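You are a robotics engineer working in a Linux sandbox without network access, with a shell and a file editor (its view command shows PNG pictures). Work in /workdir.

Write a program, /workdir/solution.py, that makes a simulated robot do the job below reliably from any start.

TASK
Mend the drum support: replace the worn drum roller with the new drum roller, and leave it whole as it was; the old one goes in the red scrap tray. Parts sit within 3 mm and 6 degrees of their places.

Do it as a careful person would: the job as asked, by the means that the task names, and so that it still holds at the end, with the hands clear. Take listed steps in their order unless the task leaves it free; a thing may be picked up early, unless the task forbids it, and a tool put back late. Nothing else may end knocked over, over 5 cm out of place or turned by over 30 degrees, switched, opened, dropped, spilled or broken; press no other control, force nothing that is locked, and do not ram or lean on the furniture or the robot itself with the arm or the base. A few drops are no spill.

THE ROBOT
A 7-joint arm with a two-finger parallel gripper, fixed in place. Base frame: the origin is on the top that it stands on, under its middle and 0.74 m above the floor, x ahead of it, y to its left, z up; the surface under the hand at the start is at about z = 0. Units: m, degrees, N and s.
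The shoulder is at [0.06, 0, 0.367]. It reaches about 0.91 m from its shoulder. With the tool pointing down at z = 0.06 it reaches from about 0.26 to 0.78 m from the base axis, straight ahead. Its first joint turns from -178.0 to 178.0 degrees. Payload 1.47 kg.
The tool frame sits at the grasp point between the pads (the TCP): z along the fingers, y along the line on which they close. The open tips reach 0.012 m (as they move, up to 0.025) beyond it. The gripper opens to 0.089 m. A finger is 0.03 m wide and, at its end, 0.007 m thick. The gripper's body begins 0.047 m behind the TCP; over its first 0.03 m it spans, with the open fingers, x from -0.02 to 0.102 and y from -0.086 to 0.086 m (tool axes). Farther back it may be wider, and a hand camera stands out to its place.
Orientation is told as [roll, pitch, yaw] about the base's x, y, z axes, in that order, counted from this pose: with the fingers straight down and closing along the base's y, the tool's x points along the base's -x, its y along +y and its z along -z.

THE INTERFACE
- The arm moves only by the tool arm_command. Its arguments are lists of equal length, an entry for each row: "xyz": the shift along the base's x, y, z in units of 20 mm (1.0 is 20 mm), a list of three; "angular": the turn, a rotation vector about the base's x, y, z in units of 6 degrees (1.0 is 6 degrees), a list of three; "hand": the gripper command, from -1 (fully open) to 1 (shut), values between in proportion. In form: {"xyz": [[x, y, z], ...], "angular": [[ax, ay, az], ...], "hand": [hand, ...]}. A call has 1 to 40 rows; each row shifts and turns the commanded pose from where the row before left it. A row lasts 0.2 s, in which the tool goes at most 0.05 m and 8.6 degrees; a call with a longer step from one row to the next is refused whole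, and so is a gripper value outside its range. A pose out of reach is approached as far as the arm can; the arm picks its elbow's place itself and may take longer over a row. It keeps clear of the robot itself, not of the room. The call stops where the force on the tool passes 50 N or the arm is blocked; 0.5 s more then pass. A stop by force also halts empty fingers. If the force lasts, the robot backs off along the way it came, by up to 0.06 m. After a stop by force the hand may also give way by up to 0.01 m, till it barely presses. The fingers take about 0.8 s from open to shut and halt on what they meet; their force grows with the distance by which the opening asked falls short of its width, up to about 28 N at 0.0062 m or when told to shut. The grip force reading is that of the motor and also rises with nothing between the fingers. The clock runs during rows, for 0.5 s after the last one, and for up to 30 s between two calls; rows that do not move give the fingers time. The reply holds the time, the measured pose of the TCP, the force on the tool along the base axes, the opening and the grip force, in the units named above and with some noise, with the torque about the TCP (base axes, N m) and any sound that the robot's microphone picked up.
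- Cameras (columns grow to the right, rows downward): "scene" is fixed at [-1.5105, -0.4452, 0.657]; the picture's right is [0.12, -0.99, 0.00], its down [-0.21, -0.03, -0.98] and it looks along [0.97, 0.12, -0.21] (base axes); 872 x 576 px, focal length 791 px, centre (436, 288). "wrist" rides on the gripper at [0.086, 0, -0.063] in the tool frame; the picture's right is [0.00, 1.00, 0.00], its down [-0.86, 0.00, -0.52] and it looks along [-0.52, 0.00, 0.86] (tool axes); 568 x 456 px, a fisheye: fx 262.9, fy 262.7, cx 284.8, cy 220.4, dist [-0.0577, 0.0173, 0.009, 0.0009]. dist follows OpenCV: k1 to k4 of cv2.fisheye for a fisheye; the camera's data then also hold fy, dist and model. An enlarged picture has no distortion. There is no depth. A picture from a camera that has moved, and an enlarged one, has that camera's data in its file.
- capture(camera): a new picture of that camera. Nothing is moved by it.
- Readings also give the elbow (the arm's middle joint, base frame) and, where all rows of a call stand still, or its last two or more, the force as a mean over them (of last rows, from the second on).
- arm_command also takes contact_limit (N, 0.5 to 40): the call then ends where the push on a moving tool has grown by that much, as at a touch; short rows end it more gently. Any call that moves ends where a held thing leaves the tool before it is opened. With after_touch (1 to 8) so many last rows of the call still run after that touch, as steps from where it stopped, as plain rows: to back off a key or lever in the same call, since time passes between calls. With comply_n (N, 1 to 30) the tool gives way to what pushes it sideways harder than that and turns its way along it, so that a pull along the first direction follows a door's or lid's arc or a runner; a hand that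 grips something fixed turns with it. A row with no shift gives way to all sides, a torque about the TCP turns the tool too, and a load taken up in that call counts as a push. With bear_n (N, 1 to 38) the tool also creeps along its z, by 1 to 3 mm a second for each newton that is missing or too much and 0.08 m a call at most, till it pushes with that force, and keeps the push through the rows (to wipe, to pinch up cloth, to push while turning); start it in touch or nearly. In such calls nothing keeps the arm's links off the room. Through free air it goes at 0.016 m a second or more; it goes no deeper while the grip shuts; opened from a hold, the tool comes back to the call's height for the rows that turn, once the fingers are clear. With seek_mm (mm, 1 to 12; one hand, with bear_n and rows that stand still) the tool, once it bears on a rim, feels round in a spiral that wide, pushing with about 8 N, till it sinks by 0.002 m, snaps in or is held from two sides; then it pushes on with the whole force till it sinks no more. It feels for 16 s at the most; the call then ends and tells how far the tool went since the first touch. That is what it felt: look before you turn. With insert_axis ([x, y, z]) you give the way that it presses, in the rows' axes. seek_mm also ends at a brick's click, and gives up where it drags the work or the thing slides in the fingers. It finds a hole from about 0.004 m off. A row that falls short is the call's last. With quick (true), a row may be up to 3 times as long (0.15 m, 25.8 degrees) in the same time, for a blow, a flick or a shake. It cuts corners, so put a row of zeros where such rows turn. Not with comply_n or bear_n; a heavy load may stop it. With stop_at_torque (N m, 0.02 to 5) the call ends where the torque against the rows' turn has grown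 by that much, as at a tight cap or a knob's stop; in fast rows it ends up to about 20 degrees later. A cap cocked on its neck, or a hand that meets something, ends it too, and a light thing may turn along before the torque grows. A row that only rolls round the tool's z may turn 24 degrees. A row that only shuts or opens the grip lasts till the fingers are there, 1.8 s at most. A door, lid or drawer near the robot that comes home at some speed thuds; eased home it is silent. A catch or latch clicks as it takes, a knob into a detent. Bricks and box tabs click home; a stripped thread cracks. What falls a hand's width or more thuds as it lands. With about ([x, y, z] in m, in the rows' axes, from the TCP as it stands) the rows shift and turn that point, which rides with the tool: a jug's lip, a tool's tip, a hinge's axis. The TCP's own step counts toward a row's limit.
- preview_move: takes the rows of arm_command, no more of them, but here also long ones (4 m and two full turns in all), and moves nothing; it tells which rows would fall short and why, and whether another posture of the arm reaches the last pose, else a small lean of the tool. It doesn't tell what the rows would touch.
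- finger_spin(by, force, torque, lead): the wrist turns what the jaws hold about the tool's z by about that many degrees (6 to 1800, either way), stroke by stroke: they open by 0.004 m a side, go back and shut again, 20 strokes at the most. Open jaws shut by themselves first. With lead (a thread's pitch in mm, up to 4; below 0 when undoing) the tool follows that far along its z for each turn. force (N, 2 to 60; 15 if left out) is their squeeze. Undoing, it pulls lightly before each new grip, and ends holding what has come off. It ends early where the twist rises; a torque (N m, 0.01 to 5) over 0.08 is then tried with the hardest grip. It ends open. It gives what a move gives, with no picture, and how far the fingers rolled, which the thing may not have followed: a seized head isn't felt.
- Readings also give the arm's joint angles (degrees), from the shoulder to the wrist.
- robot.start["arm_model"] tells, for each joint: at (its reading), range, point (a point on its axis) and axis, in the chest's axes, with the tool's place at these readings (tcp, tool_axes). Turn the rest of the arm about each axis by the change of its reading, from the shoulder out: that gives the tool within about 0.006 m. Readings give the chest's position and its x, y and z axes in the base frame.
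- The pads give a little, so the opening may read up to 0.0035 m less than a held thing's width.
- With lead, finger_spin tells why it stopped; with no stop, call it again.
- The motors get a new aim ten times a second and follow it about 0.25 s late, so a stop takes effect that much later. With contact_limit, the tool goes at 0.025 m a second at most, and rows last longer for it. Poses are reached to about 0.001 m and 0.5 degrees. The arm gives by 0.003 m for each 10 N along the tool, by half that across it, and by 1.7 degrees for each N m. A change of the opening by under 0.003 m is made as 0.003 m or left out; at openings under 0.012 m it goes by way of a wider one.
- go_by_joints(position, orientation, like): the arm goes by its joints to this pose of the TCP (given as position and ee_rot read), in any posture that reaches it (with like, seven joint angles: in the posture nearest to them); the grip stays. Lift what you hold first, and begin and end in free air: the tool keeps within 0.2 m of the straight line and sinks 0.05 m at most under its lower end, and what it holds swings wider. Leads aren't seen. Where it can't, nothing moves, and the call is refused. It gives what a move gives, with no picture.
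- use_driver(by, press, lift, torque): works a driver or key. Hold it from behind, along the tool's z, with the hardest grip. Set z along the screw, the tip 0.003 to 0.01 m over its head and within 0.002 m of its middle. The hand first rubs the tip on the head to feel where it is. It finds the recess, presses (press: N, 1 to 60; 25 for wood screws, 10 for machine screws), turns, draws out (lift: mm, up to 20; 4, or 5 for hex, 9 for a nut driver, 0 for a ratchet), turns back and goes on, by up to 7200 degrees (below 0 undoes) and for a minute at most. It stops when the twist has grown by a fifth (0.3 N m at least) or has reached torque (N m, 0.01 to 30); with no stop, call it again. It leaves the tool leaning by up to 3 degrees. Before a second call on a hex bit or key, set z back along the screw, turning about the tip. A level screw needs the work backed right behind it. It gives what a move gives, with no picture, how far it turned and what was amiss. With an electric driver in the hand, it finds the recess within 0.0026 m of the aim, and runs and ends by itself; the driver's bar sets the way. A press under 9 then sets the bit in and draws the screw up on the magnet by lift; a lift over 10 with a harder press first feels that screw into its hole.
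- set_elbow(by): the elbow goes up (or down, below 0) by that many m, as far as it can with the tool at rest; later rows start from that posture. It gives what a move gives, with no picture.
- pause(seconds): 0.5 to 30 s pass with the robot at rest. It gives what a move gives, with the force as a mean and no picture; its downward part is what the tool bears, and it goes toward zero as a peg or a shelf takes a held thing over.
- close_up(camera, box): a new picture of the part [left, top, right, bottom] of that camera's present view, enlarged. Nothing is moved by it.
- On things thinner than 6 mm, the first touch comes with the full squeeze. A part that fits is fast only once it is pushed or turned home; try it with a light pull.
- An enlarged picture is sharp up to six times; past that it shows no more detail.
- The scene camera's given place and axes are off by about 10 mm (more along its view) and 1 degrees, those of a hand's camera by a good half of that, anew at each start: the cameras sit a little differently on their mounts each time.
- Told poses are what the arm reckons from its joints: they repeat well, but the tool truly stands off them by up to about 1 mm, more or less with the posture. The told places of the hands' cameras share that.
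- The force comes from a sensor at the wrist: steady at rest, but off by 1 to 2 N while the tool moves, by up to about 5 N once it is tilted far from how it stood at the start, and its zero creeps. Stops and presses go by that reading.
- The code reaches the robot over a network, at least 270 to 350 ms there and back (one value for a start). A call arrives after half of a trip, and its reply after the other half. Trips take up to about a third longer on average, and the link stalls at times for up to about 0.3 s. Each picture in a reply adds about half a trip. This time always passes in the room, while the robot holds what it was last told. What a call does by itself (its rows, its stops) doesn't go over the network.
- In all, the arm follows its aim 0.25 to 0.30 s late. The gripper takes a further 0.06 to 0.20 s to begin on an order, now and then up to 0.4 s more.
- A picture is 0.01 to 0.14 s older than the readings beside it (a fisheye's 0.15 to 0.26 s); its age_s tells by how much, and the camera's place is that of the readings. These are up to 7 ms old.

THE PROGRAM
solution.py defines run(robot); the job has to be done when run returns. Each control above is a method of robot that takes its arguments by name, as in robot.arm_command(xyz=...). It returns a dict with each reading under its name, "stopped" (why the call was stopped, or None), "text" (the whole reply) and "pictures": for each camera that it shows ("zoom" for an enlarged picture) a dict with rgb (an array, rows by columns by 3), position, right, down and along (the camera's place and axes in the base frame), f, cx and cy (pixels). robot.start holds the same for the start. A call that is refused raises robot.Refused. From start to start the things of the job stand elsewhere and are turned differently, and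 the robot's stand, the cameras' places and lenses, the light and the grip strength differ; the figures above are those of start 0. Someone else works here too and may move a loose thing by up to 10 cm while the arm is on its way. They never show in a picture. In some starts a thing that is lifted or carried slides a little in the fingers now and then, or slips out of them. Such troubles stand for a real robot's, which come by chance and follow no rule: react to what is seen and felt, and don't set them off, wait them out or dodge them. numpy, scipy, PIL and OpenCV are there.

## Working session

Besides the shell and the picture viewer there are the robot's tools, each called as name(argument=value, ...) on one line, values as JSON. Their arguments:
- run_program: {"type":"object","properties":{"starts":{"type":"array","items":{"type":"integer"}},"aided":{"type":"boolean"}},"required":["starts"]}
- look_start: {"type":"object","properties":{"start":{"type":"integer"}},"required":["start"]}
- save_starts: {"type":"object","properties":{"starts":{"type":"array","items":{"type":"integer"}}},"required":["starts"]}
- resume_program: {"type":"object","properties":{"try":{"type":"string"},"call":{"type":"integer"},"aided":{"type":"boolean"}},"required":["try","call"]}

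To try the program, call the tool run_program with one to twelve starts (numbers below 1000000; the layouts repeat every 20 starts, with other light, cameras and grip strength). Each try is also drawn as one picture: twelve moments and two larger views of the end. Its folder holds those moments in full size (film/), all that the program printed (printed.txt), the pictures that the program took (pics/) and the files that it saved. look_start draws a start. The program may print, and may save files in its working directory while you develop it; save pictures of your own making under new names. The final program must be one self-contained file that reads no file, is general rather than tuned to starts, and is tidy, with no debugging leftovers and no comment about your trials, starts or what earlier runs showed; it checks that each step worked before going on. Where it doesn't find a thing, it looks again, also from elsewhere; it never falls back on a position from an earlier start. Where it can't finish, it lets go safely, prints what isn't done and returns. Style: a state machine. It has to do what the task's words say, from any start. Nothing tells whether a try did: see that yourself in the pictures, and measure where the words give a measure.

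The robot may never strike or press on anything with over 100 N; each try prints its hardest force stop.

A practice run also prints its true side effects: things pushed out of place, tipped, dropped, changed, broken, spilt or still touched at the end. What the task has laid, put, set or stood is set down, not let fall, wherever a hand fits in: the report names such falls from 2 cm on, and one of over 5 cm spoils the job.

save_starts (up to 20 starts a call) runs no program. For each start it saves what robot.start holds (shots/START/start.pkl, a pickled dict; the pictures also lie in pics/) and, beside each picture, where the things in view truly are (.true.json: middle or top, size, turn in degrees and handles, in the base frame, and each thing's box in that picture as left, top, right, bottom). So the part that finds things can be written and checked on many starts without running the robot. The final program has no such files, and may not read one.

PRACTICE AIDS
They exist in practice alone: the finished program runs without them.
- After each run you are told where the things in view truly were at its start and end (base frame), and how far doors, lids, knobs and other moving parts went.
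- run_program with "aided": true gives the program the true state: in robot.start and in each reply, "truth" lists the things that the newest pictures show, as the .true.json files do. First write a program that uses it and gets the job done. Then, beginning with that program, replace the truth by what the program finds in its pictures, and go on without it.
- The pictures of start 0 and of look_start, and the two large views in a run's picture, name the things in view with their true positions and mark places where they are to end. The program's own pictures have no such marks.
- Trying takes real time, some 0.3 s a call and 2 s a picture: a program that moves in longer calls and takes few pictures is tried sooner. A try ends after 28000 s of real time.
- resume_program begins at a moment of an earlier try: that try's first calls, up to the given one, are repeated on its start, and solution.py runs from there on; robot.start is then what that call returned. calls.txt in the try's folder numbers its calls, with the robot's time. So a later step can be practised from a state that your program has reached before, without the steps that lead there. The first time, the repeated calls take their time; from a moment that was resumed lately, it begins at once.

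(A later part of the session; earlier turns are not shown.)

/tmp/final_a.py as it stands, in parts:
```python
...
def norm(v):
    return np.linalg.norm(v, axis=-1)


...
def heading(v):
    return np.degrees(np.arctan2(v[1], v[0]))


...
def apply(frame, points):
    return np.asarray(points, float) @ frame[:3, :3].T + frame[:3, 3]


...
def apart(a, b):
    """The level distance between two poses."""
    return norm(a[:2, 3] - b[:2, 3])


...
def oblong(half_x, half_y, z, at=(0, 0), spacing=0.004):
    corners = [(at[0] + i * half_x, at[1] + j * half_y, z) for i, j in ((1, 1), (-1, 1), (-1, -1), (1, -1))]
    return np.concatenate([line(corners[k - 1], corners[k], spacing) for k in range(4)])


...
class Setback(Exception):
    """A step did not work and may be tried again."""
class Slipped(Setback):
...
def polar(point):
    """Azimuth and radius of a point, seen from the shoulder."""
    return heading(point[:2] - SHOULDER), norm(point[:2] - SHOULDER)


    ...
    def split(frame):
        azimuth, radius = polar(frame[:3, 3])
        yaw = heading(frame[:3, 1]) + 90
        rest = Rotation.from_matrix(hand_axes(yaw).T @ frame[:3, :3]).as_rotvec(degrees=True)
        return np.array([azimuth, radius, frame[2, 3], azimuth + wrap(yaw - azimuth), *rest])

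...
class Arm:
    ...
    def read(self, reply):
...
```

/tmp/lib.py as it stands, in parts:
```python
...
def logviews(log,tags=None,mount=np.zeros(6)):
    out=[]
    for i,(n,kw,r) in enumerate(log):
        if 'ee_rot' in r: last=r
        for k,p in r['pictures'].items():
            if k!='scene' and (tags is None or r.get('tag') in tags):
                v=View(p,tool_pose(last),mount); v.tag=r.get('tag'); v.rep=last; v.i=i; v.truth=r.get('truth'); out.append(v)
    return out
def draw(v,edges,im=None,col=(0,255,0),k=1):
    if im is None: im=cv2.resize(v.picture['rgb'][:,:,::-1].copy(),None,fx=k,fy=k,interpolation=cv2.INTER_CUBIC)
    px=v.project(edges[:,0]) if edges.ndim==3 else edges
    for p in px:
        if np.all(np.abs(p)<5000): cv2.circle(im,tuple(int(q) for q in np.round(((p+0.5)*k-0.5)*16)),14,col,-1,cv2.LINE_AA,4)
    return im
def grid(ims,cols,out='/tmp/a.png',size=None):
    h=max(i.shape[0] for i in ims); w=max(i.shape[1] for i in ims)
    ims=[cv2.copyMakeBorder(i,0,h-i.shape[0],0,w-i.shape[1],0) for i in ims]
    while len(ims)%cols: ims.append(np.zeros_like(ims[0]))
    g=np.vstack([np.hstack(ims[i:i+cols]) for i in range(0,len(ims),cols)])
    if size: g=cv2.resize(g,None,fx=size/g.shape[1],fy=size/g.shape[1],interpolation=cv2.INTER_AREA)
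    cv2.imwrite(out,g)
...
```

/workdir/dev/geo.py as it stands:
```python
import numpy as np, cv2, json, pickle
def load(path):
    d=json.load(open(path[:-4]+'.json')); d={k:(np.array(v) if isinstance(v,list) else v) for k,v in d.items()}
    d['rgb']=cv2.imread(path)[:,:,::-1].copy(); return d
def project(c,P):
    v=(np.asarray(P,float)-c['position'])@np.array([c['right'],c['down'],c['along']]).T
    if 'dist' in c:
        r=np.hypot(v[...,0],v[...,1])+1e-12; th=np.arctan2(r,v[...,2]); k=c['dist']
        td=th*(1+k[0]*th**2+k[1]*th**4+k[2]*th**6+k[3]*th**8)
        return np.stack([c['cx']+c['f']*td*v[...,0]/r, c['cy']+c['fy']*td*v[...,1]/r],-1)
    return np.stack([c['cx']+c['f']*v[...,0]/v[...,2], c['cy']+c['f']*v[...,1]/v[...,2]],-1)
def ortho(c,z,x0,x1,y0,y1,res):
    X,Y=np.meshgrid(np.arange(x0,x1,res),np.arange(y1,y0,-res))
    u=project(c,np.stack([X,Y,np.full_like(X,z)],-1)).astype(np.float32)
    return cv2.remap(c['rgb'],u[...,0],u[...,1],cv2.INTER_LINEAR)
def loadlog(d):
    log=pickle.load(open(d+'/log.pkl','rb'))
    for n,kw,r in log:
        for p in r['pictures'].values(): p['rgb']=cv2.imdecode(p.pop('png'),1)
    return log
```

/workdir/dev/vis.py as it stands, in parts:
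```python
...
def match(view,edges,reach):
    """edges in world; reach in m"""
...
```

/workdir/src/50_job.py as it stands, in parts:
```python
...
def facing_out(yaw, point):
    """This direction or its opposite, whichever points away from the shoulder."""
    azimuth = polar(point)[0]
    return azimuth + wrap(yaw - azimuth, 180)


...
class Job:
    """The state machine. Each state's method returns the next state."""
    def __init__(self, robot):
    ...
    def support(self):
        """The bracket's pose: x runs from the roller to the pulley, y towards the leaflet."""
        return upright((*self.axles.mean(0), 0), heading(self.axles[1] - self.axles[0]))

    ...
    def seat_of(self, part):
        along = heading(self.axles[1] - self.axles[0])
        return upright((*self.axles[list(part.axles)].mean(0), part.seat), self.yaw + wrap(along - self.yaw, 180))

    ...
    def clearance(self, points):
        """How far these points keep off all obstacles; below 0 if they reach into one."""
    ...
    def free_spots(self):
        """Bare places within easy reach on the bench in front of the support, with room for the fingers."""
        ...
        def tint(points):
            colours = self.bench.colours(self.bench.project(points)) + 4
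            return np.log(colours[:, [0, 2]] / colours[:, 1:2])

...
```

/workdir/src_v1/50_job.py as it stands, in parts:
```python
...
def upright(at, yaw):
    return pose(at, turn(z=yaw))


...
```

```bash
cd /workdir; cat dev/final.sh; cat src/00_doc.py; cat src/50_job.py
```

```text
#!/bin/bash
cd /workdir; cat src/[0-9]*.py | grep -v -E '^\s*note\(' > solution.py; python -m py_compile solution.py && wc -l solution.py
awk 'length>120{print FILENAME": "FNR": "length}' solution.py; grep -n 'note' solution.py; python -m pyflakes solution.py 2>/dev/null
"""Replaces the worn roller of a dryer's drum support.

The two caps, the keeper bar and the spacer are taken off and parked on the bench, the worn roller is set into the
red tray, and the new roller, the spacer, the bar and the caps go back on. Things are found by laying edge models on
pictures of the wrist camera; parts are seated by feel. `Job` is the state machine.
"""


# ---------------------------------------------------------------- the job

CLEAR = 0.090  # fingertips and held parts cross the support at this height
LOOKOUT = 0.330  # height of the TCP for wide views, well over the leaflet
RIGHTING = 60  # the hand's tilt that turns a tipped part onto its next side
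GOOD, SURE = 0.45, 0.7  # qualities of a fit: believed, and beyond doubt
TRIES = 14  # for each step


class State(Enum):
    FIND_SUPPORT = auto()
    CALIBRATE = auto()
    NEXT_STEP = auto()
    LOCATE = auto()
    GRASP = auto()
    LIFT = auto()
    RIGHT = auto()
    PARK = auto()
    SCRAP = auto()
    ALIGN = auto()
    INSERT = auto()
    PRESS = auto()
    CHECK = auto()
    GIVE_UP = auto()
    RETIRE = auto()


@dataclass(eq=False)
class Part:
    name: str
    shape: Shape
    axles: tuple  # which axles it sits on
    seat: float  # height of its underside there
    bite: float  # height of the fingertips over its underside in a grip
    mounted: bool = True
    pose: np.ndarray = None  # where it was last seen or put
    lost: bool = False

    def tilt(self):
        return angle_between(self.pose[:, 2], UP)

    def tipped(self):
        return self.tilt() > 35

    def grip_level(self, tilt, aside):
        """How high over the underside a tilted hand's fingertips end at the middle of the part."""
        slope = np.sin(np.radians(tilt))
        return (0.002 if self.tipped() else self.bite) + 0.015 * abs(slope) - aside * slope


def lookout(point):
    """A tool pose high over the bench that has this point in the middle of the picture."""
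    azimuth, radius = polar(point)
    stand = np.clip(radius - 0.02, 0.28, 0.56)
    tilt = np.clip(heading((0.38, radius - stand - 0.086)) + 23, 0, 45)
    return pose(from_polar(azimuth, stand, LOOKOUT), hand_axes(azimuth, tilt))


def reach_tilt(point):
    """The outward tilt that the hand needs to reach this point on the bench."""
    return float(np.clip((polar(point)[1] - 0.69) / 0.0033, 0, 40))


def facing_out(yaw, point):
    """This direction or its opposite, whichever points away from the shoulder."""
    azimuth = polar(point)[0]
    return azimuth + wrap(yaw - azimuth, 180)


def caps_in(view):
    """The level places of the two caps on the support, or None."""
    best, places = 0.25, None
    for first, second in itertools.permutations(view.patches(blue, CAP.width, CAP_SEAT + 0.014), 2):
        if abs(norm(second - first) - np.ptp(AXLES)) < 0.025:
            frame = at_height(upright((first + second) / 2, heading(second - first)), 0)
            poses = poses_around(frame, spread(0.012, 0.003), spread(0.012, 0.003), yaw=spread(4, 2))
            support = view.edge_support(BRACKET.marks, poses, 0.003).max()
            if support > best:
                best, places = support, np.array([first[:2], second[:2]])
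    return places


def candidates(view, shape, point, levels):
    """Rough poses of what may be this thing in a wide view about this point, the likeliest first."""
    if shape in (CAP, SPACER):
        places = view.patches(shape.colour, shape.width, shape.height / 2)
        yield from (at_height(pose(place), 0) for place in sorted(places, key=lambda place: norm(place - point))[:8])
        return
    step = 0.006 if shape.period else 0.004
    yaws = spread(shape.period / 2, np.degrees(2 * step / shape.length)) if shape.period else (0,)
    span = spread(0.2, step)
    first, *tilted = shape.attitudes(at_height(pose(point), levels[0]), 30)
    for ways in [*([at_height(first, level)] for level in levels), tilted]:
        yield from likeliest(view, shape, [shape.around(way, x=span, y=span, yaw=yaws) for way in ways], step, 3)


def hand_points(gap):
    """Points on the fingers, the gripper's body and the wrist, in the tool frame."""
    tip = tip_depth(gap)
    fingers = [(x, side * (gap / 2 + out), tip - up) for x in (-0.015, 0, 0.015) for side in (-1, 1)
               for out, up in ((0, 0), (0.008, 0), (0.018, 0.025), (0.035, 0.05))]
    body = itertools.product(np.linspace(-0.02, 0.102, 7), spread(0.08, 0.02), [-0.047])
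    wrist = itertools.product([-0.045], spread(0.06, 0.02), np.linspace(-0.08, -0.2, 7))
    return np.array([*fingers, *body, *wrist])


class Job:
    """The state machine. Each state's method returns the next state."""

    def __init__(self, robot):
        self.robot = robot
        self.arm = Arm(robot)
        self.camera = Camera(robot, self.arm)
        roller_cap = Part("cap of the roller's axle", CAP, (0,), CAP_SEAT, 0.004)
        pulley_cap = Part("cap of the pulley's axle", CAP, (1,), CAP_SEAT, 0.004)
        self.bar = bar = Part("keeper bar", BAR, (0, 1), BAR_SEAT, 0.0025)
        spacer = Part("spacer", SPACER, (0,), SPACER_SEAT, 0.003)
        worn = Part("worn roller", WORN_ROLLER, (0,), ROLLER_SEAT, 0.009)
        new = Part("new roller", NEW_ROLLER, (0,), ROLLER_SEAT, 0.0125, mounted=False, lost=True)
        self.parts = [roller_cap, pulley_cap, bar, spacer, worn, new]
        self.steps = deque([(part, State.PARK) for part in (roller_cap, pulley_cap, bar, spacer)]
                           + [(worn, State.SCRAP)]
                           + [(part, State.ALIGN) for part in (new, spacer, bar, pulley_cap, roller_cap)])
        self.part = self.goal = None  # the present step
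        self.setbacks = 0
        self.grip = None  # swing, tilt and offset of the hand on the part
        self.failed_yaws = []  # of grips that did not work in this step
        self.held = None  # the held part's pose in the tool frame
        self.axles = None  # level places of the roller's and the pulley's axle
        self.support_lost = False  # whether the support has to be found again
        self.yaw = None  # of the hand when it works on the support
        self.bench = None  # a wide view of the bench round the support
        self.taken = []  # points on the bench where something was in the way
        self.tray = None

    def run(self):
        state = State.FIND_SUPPORT
        while state:
            if self.setbacks >= TRIES and state not in (State.GIVE_UP, State.RETIRE):
                state = State.GIVE_UP
            try:
                state = getattr(self, state.name.lower())()
            except (Setback, self.robot.Refused) as trouble:
                state = self.recover(state, trouble)

    def recover(self, state, trouble):
        """Chooses the state in which to try again."""
        print(f"{self.part.name if self.part else 'support'}, {state.name.lower()}: {trouble}")
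        self.setbacks += 1
        if isinstance(trouble, Slipped):
            self.part.pose = at_height(self.arm.tool @ self.held, 0)
            self.part.mounted, self.part.lost, self.held = False, True, None
        if state is State.RETIRE:
            return None
        if state is State.GIVE_UP:
            return State.RETIRE
        if self.part is None:
            return State.FIND_SUPPORT
        if self.held is None:
            return State.LOCATE
        if state in (State.ALIGN, State.INSERT):  # put it down, look again and take a new grip
            return State.PARK
        return self.carrying_state() if state is State.LIFT else state

    def carrying_state(self):
        return State.RIGHT if self.part.tipped() else self.goal

    # ------------------------------------------------------------ what is where

    def support(self):
        """The bracket's pose: x runs from the roller to the pulley, y towards the leaflet."""
        return upright((*self.axles.mean(0), 0), heading(self.axles[1] - self.axles[0]))

    def over_support(self, frame):
        return np.all(np.abs(apply(np.linalg.inv(self.support()), frame[:3, 3])[:2]) < (0.14, 0.07))

    def parked(self, part):
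        """Whether a part lies on the bench in front of the support, with room round it."""
        points = apply(part.pose, part.shape.hull)
        x, y, z = apply(np.linalg.inv(self.support()), points).T
        return np.abs(x).max() < 0.2 and y.max() < -0.1 and z.min() < 0.003 and self.clearance(points) > 0.035

    def seat_of(self, part):
        along = heading(self.axles[1] - self.axles[0])
        return upright((*self.axles[list(part.axles)].mean(0), part.seat), self.yaw + wrap(along - self.yaw, 180))

    def place_of(self, part):
        return self.seat_of(part) if part.mounted else part.pose

    def obstacles(self):
        """Blocks (pose, half length, half width, rounding, top) round everything known but the present part."""
        support = self.support()
        blocks = [(support @ pose((x, y, 0)), *size) for x, y, *size in (
            (0, 0, 0.125, 0.05, 0, PLATE_TOP), (0, 0.047, 0.125, 0.003, 0, 0.026),  # the plate and its lip
            (AXLES[1], 0, 0, 0, 0.027, SPACER_SEAT), (AXLES[1], 0, 0, 0, 0.012, STEP_TOP),  # the pulley and its spacer
            (AXLES[0], 0, 0, 0, 0.006, PIN_TOP), (AXLES[1], 0, 0, 0, 0.006, PIN_TOP),
            (0, 0.33, 0.25, 0.13, 0, 0.27))]  # the leaflet
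        for part in self.parts:
            if part is not self.part and not part.lost:
                shape, place = part.shape, self.place_of(part)
                size = (shape.length / 2, shape.width / 2, 0) if shape.period else (0, 0, shape.width / 2)
                blocks.append((shape.middle(place), *size, shape.top(place)))
        if self.tray is not None:
            blocks += [(self.tray @ upright((0, 0, 0), side) @ pose((0.067, 0, 0)), 0.003, 0.07, 0, TRAY_RIM)
                       for side in (0, 90, 180, 270)]
        return blocks

    def clearance(self, points):
        """How far these points keep off all obstacles; below 0 if they reach into one."""
        gaps = []
        for frame, half_x, half_y, rounding, top in self.obstacles():
            out = np.abs(apply(np.linalg.inv(frame), points)[:, :2]) - (half_x, half_y)
            beside = norm(np.maximum(out, 0)) + np.minimum(out.max(1), 0) - rounding
            gaps.append(np.maximum(beside, points[:, 2] - top).min())
        return min(gaps)

    def look_at(self, shape, frame, margin=0.015):
        return self.camera.zoom(apply(frame, shape.hull), margin)

    def sight(self, place, span):
        """Takes a close look at the present part, which should be about this place."""
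        shape = self.part.shape
        view = self.look_at(shape, place, span + 0.004)
        found = [find(view, shape, [place], span, rise=0.0015)]
        if found[0][1] < SURE and not self.part.mounted:
            ways = [shape.slid(view, way, shape.floor(place)) for way in shape.attitudes(place)]
            found.append(find(view, shape, [place, *ways], span, rise=0.002, rock=6))
        return max(found, key=lambda pair: pair[1])

    def survey(self, point):
        """Takes a wide view of the bench about this point."""
        self.leave(LOOKOUT)
        self.arm.go(lookout(point), still=2)
        return self.camera.whole()

    def unwind(self):
        """Takes the arm back to its elbow-up posture, high over the support."""
        self.leave(LOOKOUT + 0.03)
        self.arm.swing(shifted(lookout(self.support()[:3, 3]), 0.03 * UP))

    def search(self, shape, about, levels, others=()):
        """Looks for a thing from ever more lookouts. Others: the middles of known things that look like it."""
        around = [about + 0.2 * turn(z=angle + 25 * self.setbacks)[:, 0] for angle in range(0, 360, 60)]
        for point in [about, *(point for point in around if 0.2 < polar(point)[1] < 0.95)]:
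            wide, best, found = self.survey(point), GOOD, None
            for guess in candidates(wide, shape, point, levels):
                ray = unit(shape.middle(guess)[:3, 3] - wide.origin)
                if all(norm(np.cross(other - wide.origin, ray)) > 0.5 * shape.width for other in others):
                    seen, quality = self.examine(shape, guess, wide.tool)
                    if quality > best:
                        best, found = quality, seen
                    if best > SURE:
                        break
            if found is not None:
                return found
        raise Setback("it was not found")

    def examine(self, shape, guess, stand):
        """Sights a thing from two sides. Returns its pose and a quality, which is 0 for a drawing of the thing."""
        if apart(stand, self.arm.aim) > 0.01:
            self.arm.go(stand, still=2)
        first = self.look_at(shape, guess, 0.025)
        ways = [shape.slid(first, way, level) for way in shape.attitudes(guess) for level in (0.002, 0.045)]
        seen, quality = find(first, shape, ways, 0.012, rise=0.01, rock=6)
        note('first', shape.width, shape.middle(seen)[:3, 3], angle_between(seen[:, 2], UP), quality)
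        if quality < GOOD:
            return seen, quality
        swing = np.copysign(15, wrap(polar(seen[:3, 3])[0] - polar(stand[:3, 3])[0]))
        self.arm.go(upright((*SHOULDER, 0), swing) @ pose((*-SHOULDER, 0)) @ stand, still=2)
        ray = np.array([shape.slid(first, seen, level) for level in np.arange(-0.01, 0.1, 0.001)])
        second = self.camera.zoom(apply_all(ray, shape.hull).reshape(-1, 3))
        guess = likeliest(second, shape, [ray], 0.001)[0]
        seen, quality = find(second, shape, [guess, *shape.attitudes(guess)], 0.003, rock=3)
        note('second', shape.width, shape.middle(seen)[:3, 3], angle_between(seen[:, 2], UP), quality, shape.floor(seen))
        rests = -0.006 - shape.width / 20 < shape.floor(seen) < (PIN_TOP if self.over_support(seen) else 0.025)
        return seen, quality * rests

    def find_part(self, part):
        others = [other.shape.middle(self.place_of(other))[:3, 3] for other in self.parts
                  if other is not part and other.shape.width == part.shape.width and not other.lost]
        if part.shape is SPACER:
            others.append(np.array([*self.axles[1], SPACER_SEAT + SPACER.height / 2]))
        about = apply(self.support(), (-0.3, 0, 0)) if part.pose is None else part.pose[:3, 3]
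        part.pose = self.search(part.shape, about, (0.002, part.seat), others)
        part.lost = False

    def find_tray(self, about):
        self.tray = at_height(TRAY.middle(self.search(TRAY, about, (0,))), 0)

    def find_bracket(self):
        """Finds the support again, in case it has been moved. The hand has to be empty for a clear view."""
        self.support_lost = False
< truncated lines 304-440 >
... if quality > 0.3:
            self.held = np.linalg.inv(self.arm.tool) @ seen

    def short_of(self, z):
        """How far the held part's underside is over this height."""
        return (self.arm.tool @ self.held)[2, 3] - z

    def set_down(self, place):
        """Lowers the held part until it rests at this place, and lets go."""
        self.gauge()
        touched = (self.arm.feel(self.holding_at(shifted(place, 0.008 * UP)), 4, 0.005)
                   or self.arm.feel(self.holding_at(shifted(place, -0.005 * UP)), 3))
        note('down', self.part.name, self.short_of(place[2, 3]), touched)
        if not touched or self.short_of(place[2, 3]) > 0.005:
            self.taken += [apply(place, (x, 0, 0)) for x in spread(self.part.shape.length / 2, 0.03)]
            raise Setback("it did not come to rest where it should")
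        self.part.pose = at_height(self.arm.tool @ self.held, place[2, 3])
        self.release()

    def release(self):
        self.held = None
        self.arm.set_gap(self.part.shape.width + 0.012)

    # ------------------------------------------------------------ states

    def find_support(self):
        self.axles = caps_in(self.camera.first) if not self.setbacks else None
        self.arm.rise(0.42)
        for azimuth, radius in itertools.product((0, 40, -40, 80, -80), (0.45, 0.7)):
            if self.axles is not None:
                break
            self.arm.swing(at_height(lookout(from_polar(azimuth, radius, 0)), 0.38))
            self.axles = caps_in(self.camera.whole())
        if self.axles is None:
            raise Setback("it was not found")
        return State.CALIBRATE

    def calibrate(self):
        """Sights the caps from several sides, to learn how the camera sits and where the axles stand."""
        self.unwind()
        self.bench = self.survey(self.support()[:3, 3])
        axles = caps_in(self.bench)
        if axles is None:
            raise Setback("it is no longer where it was seen")
        self.axles = axles
        support = self.support()
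        self.yaw = facing_out(heading(support[:, 0]), support[:3, 3])
        views = []
        for swing, back, z in ((0, 0.03, 0.25), (70, 0, 0.2), (-70, 0, 0.2), (0, 0, 0.17)):
            axes = hand_axes(self.yaw + swing)
            self.arm.go(pose(apply(support, (0, 0, z)) - back * axes[:, 0], axes), still=2)
            views.append(self.camera.zoom(np.column_stack([self.axles, [PIN_TOP] * 2]), 0.035))
        for span, step, rise, least in ((0.027, 0.0015, 0.008, 0), (0.005, 0.001, 0.003, 0.3),
                                        (0.002, 0.001, 0.002, GOOD)):
            found = [(view, axle, *find(view, CAP, [pose((*self.axles[axle], CAP_SEAT))], span, step, rise))
                     for view in views for axle in (0, 1)]
            sightings = [(view, axle, cap) for view, axle, cap, quality in found if quality > least]
            if len(sightings) < 6:
                raise Setback("the caps cannot be made out")
            self.axles, error = self.camera.calibrate(sightings, self.axles)
            note('cal', self.camera.first.mount, self.axles, error, [quality for *_, quality in found])
            for view in (self.bench, *views):
                view.remount(self.camera.first.mount)
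        if error > 0.001:
            raise Setback("the sightings of the caps do not agree")
        # The worn roller is browner than the cream pulley.
        rims = [apply(self.support(), [(x + along, across, 0.038) for along in spread(0.008, 0.002)
                                       for across in (-0.021, 0.021)]) for x in AXLES]
        tones = [np.median(brown(*(views[0].colours(views[0].project(rim)) + 4).T)) for rim in rims]
        note('tones', tones)
        if tones[1] > tones[0]:
            self.axles = self.axles[::-1].copy()
        return State.NEXT_STEP

    def next_step(self):
        if self.part is not None:
            self.steps.popleft()
        if not self.steps:
            print("The roller is replaced.")
            return State.RETIRE
        (self.part, self.goal), self.setbacks, self.failed_yaws = self.steps[0], 0, []
        return State.LOCATE

    def locate(self):
        """Brings the open hand over the part, by what a close look shows."""
        part = self.part
        self.arm.set_gap(self.opening())
        if self.arm.twisted:
            self.unwind()
        if self.support_lost:
            self.find_bracket()
        if self.goal is State.SCRAP and self.tray is None:
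            self.find_tray(apply(self.support(), (0.28, 0, 0)))
        if part.lost:
            self.find_part(part)
        part.pose = self.place_of(part)
        for _ in range(3):
            self.grip = self.choose_grip()
            self.travel(self.hover_over(self.grip_pose(*self.grip), part.pose))
            seen, quality = self.sight(part.pose, 0.012 if part.mounted else 0.021)
            note('locate', part.name, np.linalg.inv(part.pose) @ seen, quality)
            if quality < GOOD:
                break
            expected, part.pose = part.pose, seen
            if self.goal is State.PARK and self.parked(part):
                return State.NEXT_STEP
            if apart(seen, expected) < 0.004 and angle_between(seen[:, 2], expected[:, 2]) < 20:
                self.arm.go(self.hover_over(self.grip_pose(*self.grip), seen))
                return State.GRASP
        if part.mounted and self.setbacks < 2:
            self.support_lost = True
        else:
            part.mounted, part.lost = False, True
        raise Setback("it is not where it was expected")

    def grasp(self):
        part, yaw = self.part, heading(self.arm.aim[:, 1]) + 90
        self.failed_yaws.append(yaw)
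        if self.arm.feel(self.grip_pose(*self.grip), 6, 0.004):
            raise Setback("the fingers met something on their way down")
        self.arm.set_gap(0)
        note('grasp', part.name, self.arm.gap, self.arm.force)
        if not (0.008 if part.tipped() else part.shape.width - 0.004) < self.arm.gap < part.shape.width + 0.004:
            raise Setback("the fingers did not close on it")
        self.failed_yaws = []
        self.arm.held_width = self.arm.gap
        self.held = np.linalg.inv(self.arm.tool) @ (part.pose if part.tipped() else upright(part.pose[:3, 3], yaw))
        if not part.tipped():
            self.held[1, 3] = 0  # the fingers have centred it
        return State.LIFT

    def lift(self):
        """Draws the part straight up. The support is loose, so what sits tight is freed by short tugs."""
        start = self.arm.aim
        for tug in (0.016, 0.025, 0.04):
            self.arm.go(shifted(start, tug * UP), still=2)
            note('tug', self.part.name, self.arm.force, self.arm.sounds.count('pop'))
            if self.arm.force[2] > -7:
                break
            self.arm.move(start, 0.003)
            if self.part.shape is CAP and self.part.mounted and self.goal is State.ALIGN:  # it is fast after all
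                self.release()
                return State.NEXT_STEP
        else:
            self.release()
            raise Setback("it does not come off")
        x, y, z = apply(np.linalg.inv(self.support()), self.part.shape.middle(self.part.pose)[:3, 3])
        if self.bar.mounted and abs(x) < 0.115 and abs(y) < 0.035 and z < SPACER_SEAT:  # it may hook under the bar
            self.arm.feel(shifted(self.arm.aim, np.copysign(0.035 - abs(y), y) * self.support()[:3, 1]), 5)
        self.part.mounted = False
        self.leave()
        return self.carrying_state()

    def right(self):
        """Tilts a part that was found tipped over, and lets it settle on the bench."""
        middle = self.part.shape.middle(self.held)[:3, 3]
        for spot, swing in ((spot, swing) for spot in self.free_spots() for swing in (0, 35, -35)):
            azimuth, radius = polar(spot[:3, 3])
            axes = hand_axes(azimuth + swing, RIGHTING)
            tool = self.raised(pose(spot[:3, 3] - axes @ middle, axes), 0)
            if (radius > 0.45 and self.clearance(apply(tool, hand_points(self.opening()))) > 0.008
                    and self.arm.reaches(self.overhead(tool), tool)):
                break
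        self.travel(shifted(tool, 0.02 * UP))
        self.arm.feel(shifted(tool, -0.006 * UP), 3)
        note('right', self.part.name, spot, swing, self.lowest(self.arm.tool))
        self.release()
        self.leave()
        self.part.pose = spot
        self.setbacks += 1
        return State.LOCATE

    def park(self):
        spot = next(self.free_spots())
        self.travel(self.holding_at(shifted(spot, 0.03 * UP)))
        self.set_down(spot)
        return State.CHECK

    def scrap(self):
        """Sets the worn roller down in the tray, off its middle where the arm's reach asks for that."""
        for _ in range(3):
            azimuth, radius = polar(self.tray[:3, 3])
            radius += np.clip(np.clip(radius, 0.24, 0.68) - radius, -0.022, 0.022)
            place = upright(from_polar(azimuth, radius, TRAY_FLOOR), azimuth)
            self.travel(self.holding_at(upright(from_polar(azimuth, max(radius, 0.23), 0.11), azimuth)))
            seen, quality = find(self.look_at(TRAY, self.tray), TRAY, [self.tray], 0.02, 0.002, 0.0005)
            note('tray', 0, np.linalg.inv(self.tray) @ seen, quality)
            if quality > GOOD / 2 and apart(seen, self.tray) < 0.01:
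                self.arm.go(self.holding_at(at_height(place, TRAY_RIM + 0.01)), still=2)
                self.set_down(place)
                return State.CHECK
            if quality > GOOD:
                self.tray = seen
            else:
                self.find_tray(self.tray[:3, 3])
        raise Setback("the tray is not where it was seen")

    def align(self):
        """Sights the pins past the held part, and brings the part just over them."""
        part, lens = self.part, self.camera.place_in_tool()
        height, aside = (0.12, np.copysign(0.32, lens[1])) if part.shape is BAR else (CLEAR, 0)
        for axle in part.axles:
            tool = self.holding_at(at_height(self.seat_of(part), height))
            eye, ray = apply(tool, lens), tool[:3, :3] @ (-0.2, aside, 1)
            aimed = eye + ray * (PIN_TOP - eye[2]) / ray[2]
            self.travel(shifted(tool, (*self.axles[axle] - aimed[:2], 0)))
            guess = pose((*self.axles[axle], 0))
            view = self.camera.zoom(apply(guess, [PIN_TOP * UP]))
            seen, quality = find(view, PIN, [guess], 0.008, 0.0005, 0.0002)
            note('pin', part.name, np.linalg.inv(guess) @ seen, quality)
            if quality < GOOD:
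                self.support_lost = True
                raise Setback("the axle is not where it was expected")
            self.axles[axle] = seen[:2, 3]
        self.travel(self.holding_at(at_height(self.seat_of(part), CLEAR)))
        self.gauge()
        return State.INSERT

    def insert(self):
        """Lowers the part onto its seat, feeling for the hole where it catches."""
        part, seat = self.part, self.seat_of(self.part)
        play = 0.006 if part.shape is CAP else 0.0025  # a cap only has to be well on its pin
        self.arm.sounds = ""
        self.arm.go(self.holding_at(at_height(seat, PIN_TOP + 0.006)))
        stops = [z for z in (PIN_TOP + 0.003, STEP_TOP + 0.004, STEP_TOP + 0.002) if z > part.seat + 0.004]
        touched = any(self.arm.feel(self.holding_at(at_height(seat, z)), 4) for z in [*stops, part.seat - 0.004])
        note('insert', part.name, touched, self.short_of(part.seat), (self.arm.tool @ self.held - seat)[:2, 3], self.arm.force)
        while touched and self.short_of(part.seat) > play and self.arm.wiggle():
            note('wiggle', part.name, self.short_of(part.seat), (self.arm.tool @ self.held - seat)[:2, 3], self.arm.force)
            below = shifted(self.arm.aim, -(self.short_of(part.seat) + 0.004) * UP)
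            touched = self.arm.feel(below, 5, comply_n=1.5)  # yielding sideways keeps it from binding
        if not touched or self.short_of(part.seat) > play:
            raise Setback("it does not go down to its seat")
        part.mounted = True
        self.release()
        return State.PRESS if part.shape is CAP else State.CHECK

    def press(self):
        """Presses a cap home with the shut fingers, no harder than it takes."""
        over = pose((*self.seat_of(self.part)[:2, 3], CLEAR + tip_depth(0)), hand_axes(self.yaw))
        self.travel(over)
        self.arm.set_gap(0)
        for force in (27, 39):
            if "snap" not in self.arm.sounds:
                self.arm.feel(shifted(over, -0.03 * UP), force, 0.001)
                note('press', self.part.name, force, self.arm.sounds, self.arm.force)
        self.arm.go(over)
        if "snap" not in self.arm.sounds:
            raise Setback("it did not snap home")
        return State.NEXT_STEP

    def check(self):
        """Looks whether the part stands where it was put."""
        part, place = self.part, self.place_of(self.part)
        self.arm.go(self.hover_over(self.arm.aim, place), still=2)
        seen, quality = self.sight(place, 0.009)
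        note('check', part.name, np.linalg.inv(place) @ seen, quality)
        if quality < GOOD or norm((seen - place)[:3, 3]) > (0.003 if part.mounted else 0.012):
            part.pose, part.mounted, part.lost = place, False, True
            raise Setback("it is not where it was put")
        part.pose = seen
        return State.LOCATE if self.goal is State.ALIGN and not part.mounted else State.NEXT_STEP

    def give_up(self):
        """Puts down what is held. The job goes on past a part that has fallen off, and comes back to it later."""
        goals = [goal for _, goal in self.steps]
        if self.held is not None:
            spot = next(self.free_spots())
            tool = self.raised(pose(spot[:3, 3], self.arm.aim[:3, :3]), 0)
            self.travel(shifted(tool, 0.03 * UP))
            self.arm.feel(shifted(tool, -0.01 * UP), 3)
            self.release()
        elif self.part and not self.part.mounted:
            if self.goal is State.PARK and State.SCRAP in goals:
                self.steps.insert(goals.index(State.SCRAP) + 1, self.steps[0])
            elif self.goal is State.SCRAP and len(goals) > 1 and not self.over_support(self.part.pose):
                self.steps.append(self.steps[0])
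            else:
                return State.RETIRE
            self.setbacks = 0
            return State.NEXT_STEP
        return State.RETIRE

    def retire(self):
        """Takes the hand clear and tells what is left to do."""
        verbs = {State.PARK: "take off", State.SCRAP: "scrap", State.ALIGN: "fit"}
        for part, goal in self.steps:
            print(f"Not done: {verbs[goal]} the {part.name}")
        if self.held is not None:
            self.arm.feel(at_height(self.arm.aim, 0), 3, 0.005)
            self.release()
        self.leave(0.25)


def run(robot):
    Job(robot).run()
```

```bash
cd /workdir; cat /tmp/lib.py; cat dev/hook.py; ls runs | tail -14; ls runs/027_start72 | head -20; head -30 runs/027_start72/notes.txt; grep -v '^$' runs/027_start72/printed.txt | head
```

```text
import sys,glob,pickle; sys.path.insert(0,'/workdir/dev')
from geo import loadlog
for _f in sorted(glob.glob('/workdir/src/[0-9]*.py')): exec(compile(open(_f).read(),_f,'exec'))
np.set_printoptions(linewidth=200,suppress=True)
def tool_pose(r): return pose(r['position'],Rotation.from_euler('xyz',r['ee_rot'],degrees=True).as_matrix()@DOWNWARD)
def logviews(log,tags=None,mount=np.zeros(6)):
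    out=[]
    for i,(n,kw,r) in enumerate(log):
        if 'ee_rot' in r: last=r
        for k,p in r['pictures'].items():
            if k!='scene' and (tags is None or r.get('tag') in tags):
                v=View(p,tool_pose(last),mount); v.tag=r.get('tag'); v.rep=last; v.i=i; v.truth=r.get('truth'); out.append(v)
    return out
def draw(v,edges,im=None,col=(0,255,0),k=1):
    if im is None: im=cv2.resize(v.picture['rgb'][:,:,::-1].copy(),None,fx=k,fy=k,interpolation=cv2.INTER_CUBIC)
    px=v.project(edges[:,0]) if edges.ndim==3 else edges
    for p in px:
        if np.all(np.abs(p)<5000): cv2.circle(im,tuple(int(q) for q in np.round(((p+0.5)*k-0.5)*16)),14,col,-1,cv2.LINE_AA,4)
    return im
def grid(ims,cols,out='/tmp/a.png',size=None):
    h=max(i.shape[0] for i in ims); w=max(i.shape[1] for i in ims)
    ims=[cv2.copyMakeBorder(i,0,h-i.shape[0],0,w-i.shape[1],0) for i in ims]
    while len(ims)%cols: ims.append(np.zeros_like(ims[0]))
    g=np.vstack([np.hstack(ims[i:i+cols]) for i in range(0,len(ims),cols)])
    if size: g=cv2.resize(g,None,fx=size/g.shape[1],fy=size/g.shape[1],interpolation=cv2.INTER_AREA)
    cv2.imwrite(out,g)
def fits_of(run):
    d=glob.glob(f'/workdir/runs/{run}')[0]; log=loadlog(d); F=pickle.load(open(d+'/fits.pkl','rb'))
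    for f in F:
        ps=log[f['i']][2]['pictures']; f['picture']=ps.get('zoom',ps.get('wrist')); f['run']=d.split('/')[-1]
    return F,log
def view_of(f): return View(f['picture'],f['tool'],f['mount'])
def show(f,k=1):
    v=view_of(f); sh=globals()[f['shape']]
    im=draw(v,placed(f['pose'],sh.look(v,f['pose'])[0]),k=k)
    cv2.putText(im,'%s %d %s %.2f'%(f['run'],f['i'],'/'.join(f['by'][:2]),f['q']),(5,20),0,0.6,(0,255,255),2); return im


# ---- development hook
class Recorder:
    def __init__(s, robot):
        s._r=robot; s.start=robot.start; s.Refused=robot.Refused; s.log=[('start',{},s._pack(robot.start))]; s.tag=None
    def _pack(s,rep):
        d={k:v for k,v in rep.items() if k!='pictures'}; d['pictures']={}
        for k,p in rep.get('pictures',{}).items():
            q={a:b for a,b in p.items() if a!='rgb'}; q['png']=cv2.imencode('.png',p['rgb'])[1]; d['pictures'][k]=q
        return d
    def __getattr__(s,name):
        f=getattr(s._r,name)
        def call(**kw):
            rep=f(**kw); d=s._pack(rep); d['tag']=s.tag; s.log.append((name,kw,d)); return rep
        return call
NOTES=[]; REC=None
def _fmt(a):
    if isinstance(a,np.ndarray) and a.shape==(4,4): return '%s %s'%(np.round(a[:3,3]*1000,1).tolist(),np.round(Rotation.from_matrix(a[:3,:3]).as_rotvec(degrees=True),1).tolist())
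    if isinstance(a,(np.ndarray,list)): return str(np.round(np.array(a,float),4).tolist())
    if isinstance(a,float): return '%.4g'%a
    return str(a)
def note(*a):
    NOTES.append('%d '%len(REC.log)+' '.join(_fmt(x) for x in a))
_fit=fit; FITS=[]
def fit(view,shape,guess,slack,reach=0.002):
    out=_fit(view,shape,guess,slack,reach)
    name=[k for k,v in globals().items() if v is shape][0]
    idx=[i for i,l in enumerate(REC.log) if any(np.array_equal(p['position'],view.picture['position']) and p['cx']==view.picture['cx'] for p in l[2]['pictures'].values())][-1]
    import sys
    FITS.append(dict(i=idx,shape=name,guess=guess,slack=slack,reach=reach,pose=out[0],q=out[1],mount=view.mount,tool=view.tool,by=[sys._getframe(k).f_code.co_name for k in (1,2,3)]))
    return out
def run(robot):
    global REC
    import pickle,builtins
    REC=Recorder(robot)
    globals()['print']=lambda *a:(builtins.print(*a),note('!!',*a))
    try: Job(REC).run()
    finally:
        pickle.dump(REC.log,open('log.pkl','wb')); pickle.dump(FITS,open('fits.pkl','wb')); open('notes.txt','w').write('\n'.join(NOTES)+'\n')
025_start67
026_start67
027_start58
027_start68
027_start69
027_start70
027_start71
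027_start72
027_start73
027_start74
027_start75
027_start76
027_start77
027_start78
calls.txt
film
film.png
fits.pkl
log.pkl
notes.txt
pics
printed.txt
solution.py
13 cal [-0.0056, -0.0044, 0.0014, 0.4567, -0.3571, 0.2385] [[0.3344, -0.108], [0.4709, -0.1703]] 7.552e-05 [0.9168, 0.9394, 0.9877, 0.8487, 0.9492, 0.9779, 1.0, 0.9091]
13 cal [-0.0056, -0.0046, 0.0014, 0.4241, -0.3513, 0.1654] [[0.3343, -0.1081], [0.4709, -0.1702]] 7.4e-05 [0.9185, 0.9403, 0.9744, 0.8757, 0.9487, 0.9785, 1.0, 0.9155]
13 cal [-0.0056, -0.0046, 0.0014, 0.4267, -0.3519, 0.1687] [[0.3343, -0.1081], [0.4709, -0.1702]] 7.454e-05 [0.9185, 0.9403, 0.9872, 0.8759, 0.9614, 0.9785, 1.0, 0.9155]
13 tones [0.8674, 1.037]
15 grip cap of the roller's axle (np.float64(0.014180701456268707), np.float64(0.0), np.float64(0.0)) 0
17 locate cap of the roller's axle [-0.1, -0.9, 0.2] [0.0, 0.0, -0.0] 0.8446
20 grasp cap of the roller's axle 0.0256 [0.5, 1.9, 0.3]
21 tug cap of the roller's axle [-2.5, 0.9, -14.6] 0
23 tug cap of the roller's axle [0.2, 0.3, -0.3] 1
27 gauge cap of the roller's axle [1.3, -0.1, -0.4] [0.0, -3.4, 0.0] 0.8896 0.8896 0.8897
29 down cap of the roller's axle 0.0001094 True
32 check cap of the roller's axle [0.4, 0.0, 0.3] [0.0, -0.0, -0.0] 0.9609
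34 grip cap of the pulley's axle (np.float64(0.014180701456268707), np.float64(0.0), np.float64(0.0)) 0
37 locate cap of the pulley's axle [0.0, 0.5, -0.2] [0.0, 0.0, -0.0] 0.7769
40 grasp cap of the pulley's axle 0.0256 [-0.1, -0.2, 0.5]
41 tug cap of the pulley's axle [0.1, 0.0, -0.3] 2
45 gauge cap of the pulley's axle [-0.4, -0.0, 1.0] [-0.1, 0.6, 0.0] 0.8943 0.8943 0.8823
47 down cap of the pulley's axle 0.0004874 True
50 check cap of the pulley's axle [0.2, -0.1, 0.5] [0.0, 0.0, -0.0] 0.9638
52 grip keeper bar (0, np.float64(0.0), np.float64(0.0)) 0.0003545
55 locate keeper bar [0.2, -0.4, -0.2] [0.0, 0.0, -0.3] 0.8067
58 grasp keeper bar 0.028 [0.0, 0.2, 0.2]
59 tug keeper bar [0.1, -0.1, -1.3] 2
63 gauge keeper bar [-0.5, 0.2, -0.3] [0.4, -0.0, 0.9] 0.8351 0.8351 0.8334
65 down keeper bar -0.0004251 True
68 check keeper bar [0.1, 0.1, -0.6] [-0.0, 0.0, -0.3] 0.927
70 grip spacer (np.float64(0.014180701456268707), np.float64(0.0), np.float64(0.0)) 0
73 locate spacer [-0.2, -1.2, 0.8] [0.0, 0.0, -0.0] 0.8509
76 grasp spacer 0.0239 [0.0, -0.1, 0.2]
77 tug spacer [-0.1, 0.1, 0.3] 2
spacer, park: it did not come to rest where it should
The roller is replaced.
```

```bash
cd /workdir; sed -n 294,445p src/50_job.py
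```

```text
        self.support_lost = False
        self.bench = self.survey(self.support()[:3, 3])
        span = spread(0.13, 0.005)
        poses = poses_around(self.support(), span, span, yaw=spread(45, 2.25))
        guess = likeliest(self.bench, BRACKET, [poses], 0.005)[0]
        seen, quality = find(self.look_at(BRACKET, guess), BRACKET, [guess], 0.006, rise=0.0003)
        note('bracket', 0, seen, quality)
        if quality < GOOD:
            raise Setback("the support was not found")
        self.axles = apply(seen, [(x, 0, 0) for x in AXLES])[:, :2]
        self.yaw = facing_out(heading(seen[:, 0]), seen[:3, 3])

    def free_spots(self):
        """Bare places within easy reach on the bench in front of the support, with room for the fingers."""
        support, shape = self.support(), self.part.shape

        def tint(points):
            colours = self.bench.colours(self.bench.project(points)) + 4
            return np.log(colours[:, [0, 2]] / colours[:, 1:2])

        bare = np.median(tint(apply(support, oblong(0.14, 0.08, 0)[:, 0])), 0)
        area = poses_around(pose(), spread(shape.length / 2 + 0.016, 0.008), spread(shape.width / 2 + 0.032, 0.008))
        spots = poses_around(support, spread(0.2, 0.015), np.arange(-0.12, -0.3, -0.015))
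        for spot in sorted(spots, key=lambda spot: apart(spot, self.seat_of(self.part))):
            points = apply(spot, area[:, :3, 3])
            if (all(0.22 < polar(point)[1] < 0.75 for point in points[::5]) and 0.28 < polar(spot[:3, 3])[1] < 0.68
                    and all(norm(points - point).min() > 0.016 for point in self.taken)
                    and self.clearance(points) > 0.003 and np.mean(norm(tint(points) - bare) < 0.3) > 0.9):
                yield upright(spot[:3, 3], self.yaw)
        raise Setback("there is no free place on the bench")

    # ------------------------------------------------------------ handling

    def lowest(self, tool):
        """Height of the lowest point of the hand and of what it holds."""
        points = hand_points(self.arm.gap)
        if self.held is not None:
            points = np.concatenate([points, apply(self.held, self.part.shape.hull)])
        return apply(tool, points)[:, 2].min()

    def raised(self, tool, z):
        """This tool pose, lifted until nothing hangs lower than z."""
        return shifted(tool, max(0.0, z - self.lowest(tool)) * UP)

    def overhead(self, tool):
        """The pose at crossing height over this one; farther out where the robot's stand is in the way."""
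        over = self.raised(tool, CLEAR)
        azimuth, radius = polar(over[:3, 3])
        if radius < 0.28 and self.lowest(tool) < CLEAR - 0.01 and not self.over_support(tool):
            over[:3, 3] = from_polar(azimuth, 0.28, over[2, 3])
        return over

    def leave(self, z=0.0):
        """Goes up to where the hand may cross the support, and on to this height."""
        over = self.overhead(self.arm.aim)
        if apart(over, self.arm.aim) > 0.003:
            self.arm.rise(self.raised(self.arm.aim, 0.02 if self.held is not None else 0.035)[2, 3])
            self.arm.go(over)
        self.arm.rise(max(over[2, 3], z))

    def travel(self, target):
        """Goes up, across and down to a pose, and comes to rest there. From a lookout it feels its way down."""
        self.leave()
        over = self.overhead(target)
        if self.arm.aim[2, 3] > LOOKOUT - 0.05:
            self.arm.go(at_height(over, self.arm.aim[2, 3]))
            self.arm.go(over, contact_limit=10)
        elif apart(over, self.arm.aim) > 0.003 and over[2, 3] > target[2, 3] + 0.003:
            self.arm.go(over)
        self.arm.go(target, still=2)

    def holding_at(self, place):
        """The tool pose that brings the held part to this place."""
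        return place @ np.linalg.inv(self.held)

    def opening(self):
        return self.part.shape.width + 0.015

    def grip_pose(self, swing, tilt, aside):
        """Swing counts from the part's own direction; aside moves the part across the fingers, from the camera."""
        part, shape = self.part, self.part.shape
        axes = hand_axes(heading(shape.middle(part.pose)[:, 0]) + swing, tilt)
        point = apply(part.pose, shape.waist * UP)
        point[2] = max(shape.floor(part.pose) if part.tipped() else part.pose[2, 3], 0) + part.grip_level(tilt, aside)
        return pose(point - axes @ (-aside, 0, tip_depth(shape.width)), axes)

    def choose_grip(self):
        """The handiest grip that the arm can reach and that leaves the hand room."""
        part, middle = self.part, self.part.shape.middle(self.part.pose)
        place, own = middle[:3, 3], heading(middle[:, 0])
        azimuth, needed = polar(place)[0], reach_tilt(place)
        wanted = azimuth if part.shape is NEW_ROLLER or needed else self.yaw
        swings = (0, 180) if part.shape.period else wanted - own + spread(96, 12)
        if part.tipped() and part.tilt() < 145:  # with the camera at its head, a tilt of the hand stands it up
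            wanted, swings = own if part.shape is CAP else facing_out(own, place), (0, 12, -12, 90, -90, 180)
        if self.goal is State.SCRAP and not part.tipped():
            needed = max(needed, reach_tilt(self.tray[:3, 3]) - 7)

        def best_aside(tilt):
            """A part is held near the corners of the fingertips that are or will be the low ones."""
            return 0.006 if part.tipped() else 0.011 * np.clip(tilt / 15, -1, 1)

        def cost(swing, tilt, aside):
            room = self.clearance(apply(self.grip_pose(swing, tilt, aside), hand_points(self.opening())))
            repeats = sum(1 / (1 + abs(wrap(own + swing - yaw, 180)) / 15) for yaw in self.failed_yaws)
            return (abs(wrap(own + swing - wanted)) / 40 + abs(tilt - needed) / 8 + 8 * repeats
                    + abs(aside - best_aside(tilt)) / 0.004 + 2000 * max(0.0, 0.002 - room))

        costs = {(swing, tilt, aside): cost(swing, tilt, aside)
                 for swing in swings if abs(wrap(own + swing - azimuth)) < 168
                 for tilt in needed + np.array([0, 8, -10, -20])
                 for aside in (best_aside(tilt), 0, 0.009, -0.009, 0.012)
                 if part.grip_level(tilt, aside) < part.shape.height - 0.0045}
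        for _ in range(min(len(costs), 60)):
            grip = min(costs, key=costs.get)
            tool = self.grip_pose(*grip)
            if self.arm.reaches(self.overhead(tool), self.hover_over(tool, part.pose), tool):
                note('grip', part.name, grip, costs[grip])
                return grip
            costs = {other: value + (other[1:] == grip[1:]) for other, value in costs.items() if other != grip}
        part.lost = not part.mounted
        raise Setback("it is out of reach")

    def hover_over(self, tool, place):
        """The pose over a grip from which the part is in full view."""
        return self.raised(tool, max(self.part.shape.top(place) + 0.012, CLEAR if self.over_support(place) else 0.04))

    def gauge(self):
        """Measures how the part sits between the fingers, if it can be made out there."""
        shape, believed = self.part.shape, self.arm.tool @ self.held
        view = self.look_at(shape, believed, 0.018)
        slack = np.array([0.002, 0.0005, 0.002, 0.5, 3, 0.5 if shape.period else 0])
        pitches = spread(20, 2 if shape.period else 5)
        poses = shape.around(believed, x=spread(0.0195, 0.0015), z=spread(0.012, 0.0015), pitch=pitches)
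        fits = [fit(view, shape, guess, slack) for guess in (believed, *likeliest(view, shape, [poses], 0.0015))]
        seen, quality = fits[1] if fits[1][1] > fits[0][1] + 0.05 else fits[0]
        note('gauge', self.part.name, np.linalg.inv(believed) @ seen, quality, fits[0][1], fits[1][1])
        if quality > 0.3:
            self.held = np.linalg.inv(self.arm.tool) @ seen

    def short_of(self, z):
        """How far the held part's underside is over this height."""
        return (self.arm.tool @ self.held)[2, 3] - z

    def set_down(self, place):
        """Lowers the held part until it rests at this place, and lets go."""
        self.gauge()
        touched = (self.arm.feel(self.holding_at(shifted(place, 0.008 * UP)), 4, 0.005)
                   or self.arm.feel(self.holding_at(shifted(place, -0.005 * UP)), 3))
        note('down', self.part.name, self.short_of(place[2, 3]), touched)
        if not touched or self.short_of(place[2, 3]) > 0.005:
            self.taken += [apply(place, (x, 0, 0)) for x in spread(self.part.shape.length / 2, 0.03)]
```

```bash
cd /workdir; cp -r src /tmp/src_027
python - <<'E'
p='src/50_job.py'; s=open(p).read()
old=s[s.index("        for spot in sorted(spots, key=lambda spot: apart(spot, self.seat_of(self.part))):"):s.index('        raise Setback("there is no free place on the bench")')]
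new='''        spots = sorted(spots, key=lambda spot: apart(spot, self.seat_of(self.part)))
        for share, spot in itertools.product((0.99, 0.9), spots):  # of the area that has to look bare
            points = apply(spot, area[:, :3, 3])
            if (all(0.22 < polar(point)[1] < 0.75 for point in points[::5]) and 0.28 < polar(spot[:3, 3])[1] < 0.68
                    and all(norm(points - point).min() > 0.016 for point in self.taken)
                    and self.clearance(points) > 0.003 and np.mean(norm(tint(points) - bare) < 0.3) > share):
                yield upright(spot[:3, 3], self.yaw)
'''
open(p,'w').write(s.replace(old,new))
E
cat > /tmp/fs.py <<'E'
exec(open('/tmp/lib.py').read())
import re,time
ims=[]
for d in sorted(glob.glob('/workdir/runs/027_start*')):
    log=loadlog(d); notes=open(d+'/notes.txt').read().splitlines()
    cal=[l for l in notes if ' cal ' in l][-1]
    m=re.match(r'\d+ cal (\[.*?\]) (\[\[.*?\]\])',cal); mount=np.array(eval(m[1])); ax=np.array(eval(m[2]))
    t=eval([l for l in notes if ' tones ' in l][0].split('tones')[1])
    if t[1]>t[0]: ax=ax[::-1]
    ci=int(cal.split()[0])
    vs=[v for v in logviews(log[:ci],mount=mount) if log[v.i][0]=='capture']
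    class R: pass
    j=Job.__new__(Job)
    _A,_C=Arm,Camera; Arm=lambda r:None; Camera=lambda r,a:None; j.__init__(None); Arm,Camera=_A,_C
    j.axles=ax; j.bench=vs[-1]; s=j.support(); j.yaw=facing_out(heading(s[:,0]),s[:3,3])
    im=None; t0=time.time(); out=[]
    for p in j.parts[:4]:
        j.part=p; sp=next(j.free_spots()); p.pose=sp; p.mounted=False
        ar=apply(sp,oblong(p.shape.length/2+0.016,p.shape.width/2+0.032,0)[:,0])
        im=draw(j.bench,ar,im); out.append(np.round(apply(np.linalg.inv(s),sp[:3,3])[:2],3).tolist())
    print(d[-7:],out,round(time.time()-t0,2))
    cv2.putText(im,d[-7:],(5,20),0,0.7,(0,255,255),2); ims.append(im)
grid(ims,4,size=1900)
E
python /tmp/fs.py
```

```text
Traceback (most recent call last):
  File "/tmp/fs.py", line 20, in <module>
    im=draw(j.bench,ar,im); out.append(np.round(apply(np.linalg.inv(s),sp[:3,3])[:2],3).tolist())
  File "<string>", line 18, in draw
cv2.error: OpenCV(4.12.0) :-1: error: (-5:Bad argument) in function 'circle'
> Overload resolution failed:
>  - Can't parse 'center'. Expected sequence length 2, got 3
>  - Can't parse 'center'. Expected sequence length 2, got 3
```

```bash
cd /workdir; sed -i 's/im=draw(j.bench,ar,im)/im=draw(j.bench,j.bench.project(ar),im)/' /tmp/fs.py; python /tmp/fs.py
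```

```text
start58 [[-0.075, -0.12], [0.075, -0.12], [0.0, -0.195], [-0.015, -0.12]] 0.13
start68 [[-0.075, -0.12], [0.075, -0.12], [0.0, -0.195], [-0.135, -0.12]] 0.12
start69 [[-0.015, -0.12], [0.075, -0.12], [0.06, -0.195], [0.135, -0.12]] 0.1
start70 [[-0.075, -0.12], [0.075, -0.12], [0.0, -0.195], [-0.135, -0.12]] 0.14
start71 [[-0.075, -0.12], [0.075, -0.12], [0.0, -0.195], [-0.015, -0.12]] 0.14
start72 [[-0.075, -0.12], [0.075, -0.12], [0.0, -0.195], [-0.015, -0.12]] 0.13
start73 [[-0.06, -0.12], [0.075, -0.12], [0.0, -0.195], [0.0, -0.12]] 0.09
start74 [[-0.075, -0.12], [0.075, -0.12], [0.0, -0.195], [-0.015, -0.12]] 0.13
start75 [[-0.075, -0.12], [0.075, -0.12], [-0.0, -0.195], [-0.135, -0.12]] 0.11
start76 [[-0.075, -0.12], [0.075, -0.12], [0.0, -0.195], [-0.015, -0.12]] 0.14
start77 [[-0.075, -0.12], [0.075, -0.12], [0.0, -0.195], [-0.135, -0.12]] 0.13
start78 [[-0.075, -0.12], [0.075, -0.12], [0.0, -0.195], [-0.015, -0.12]] 0.13
```

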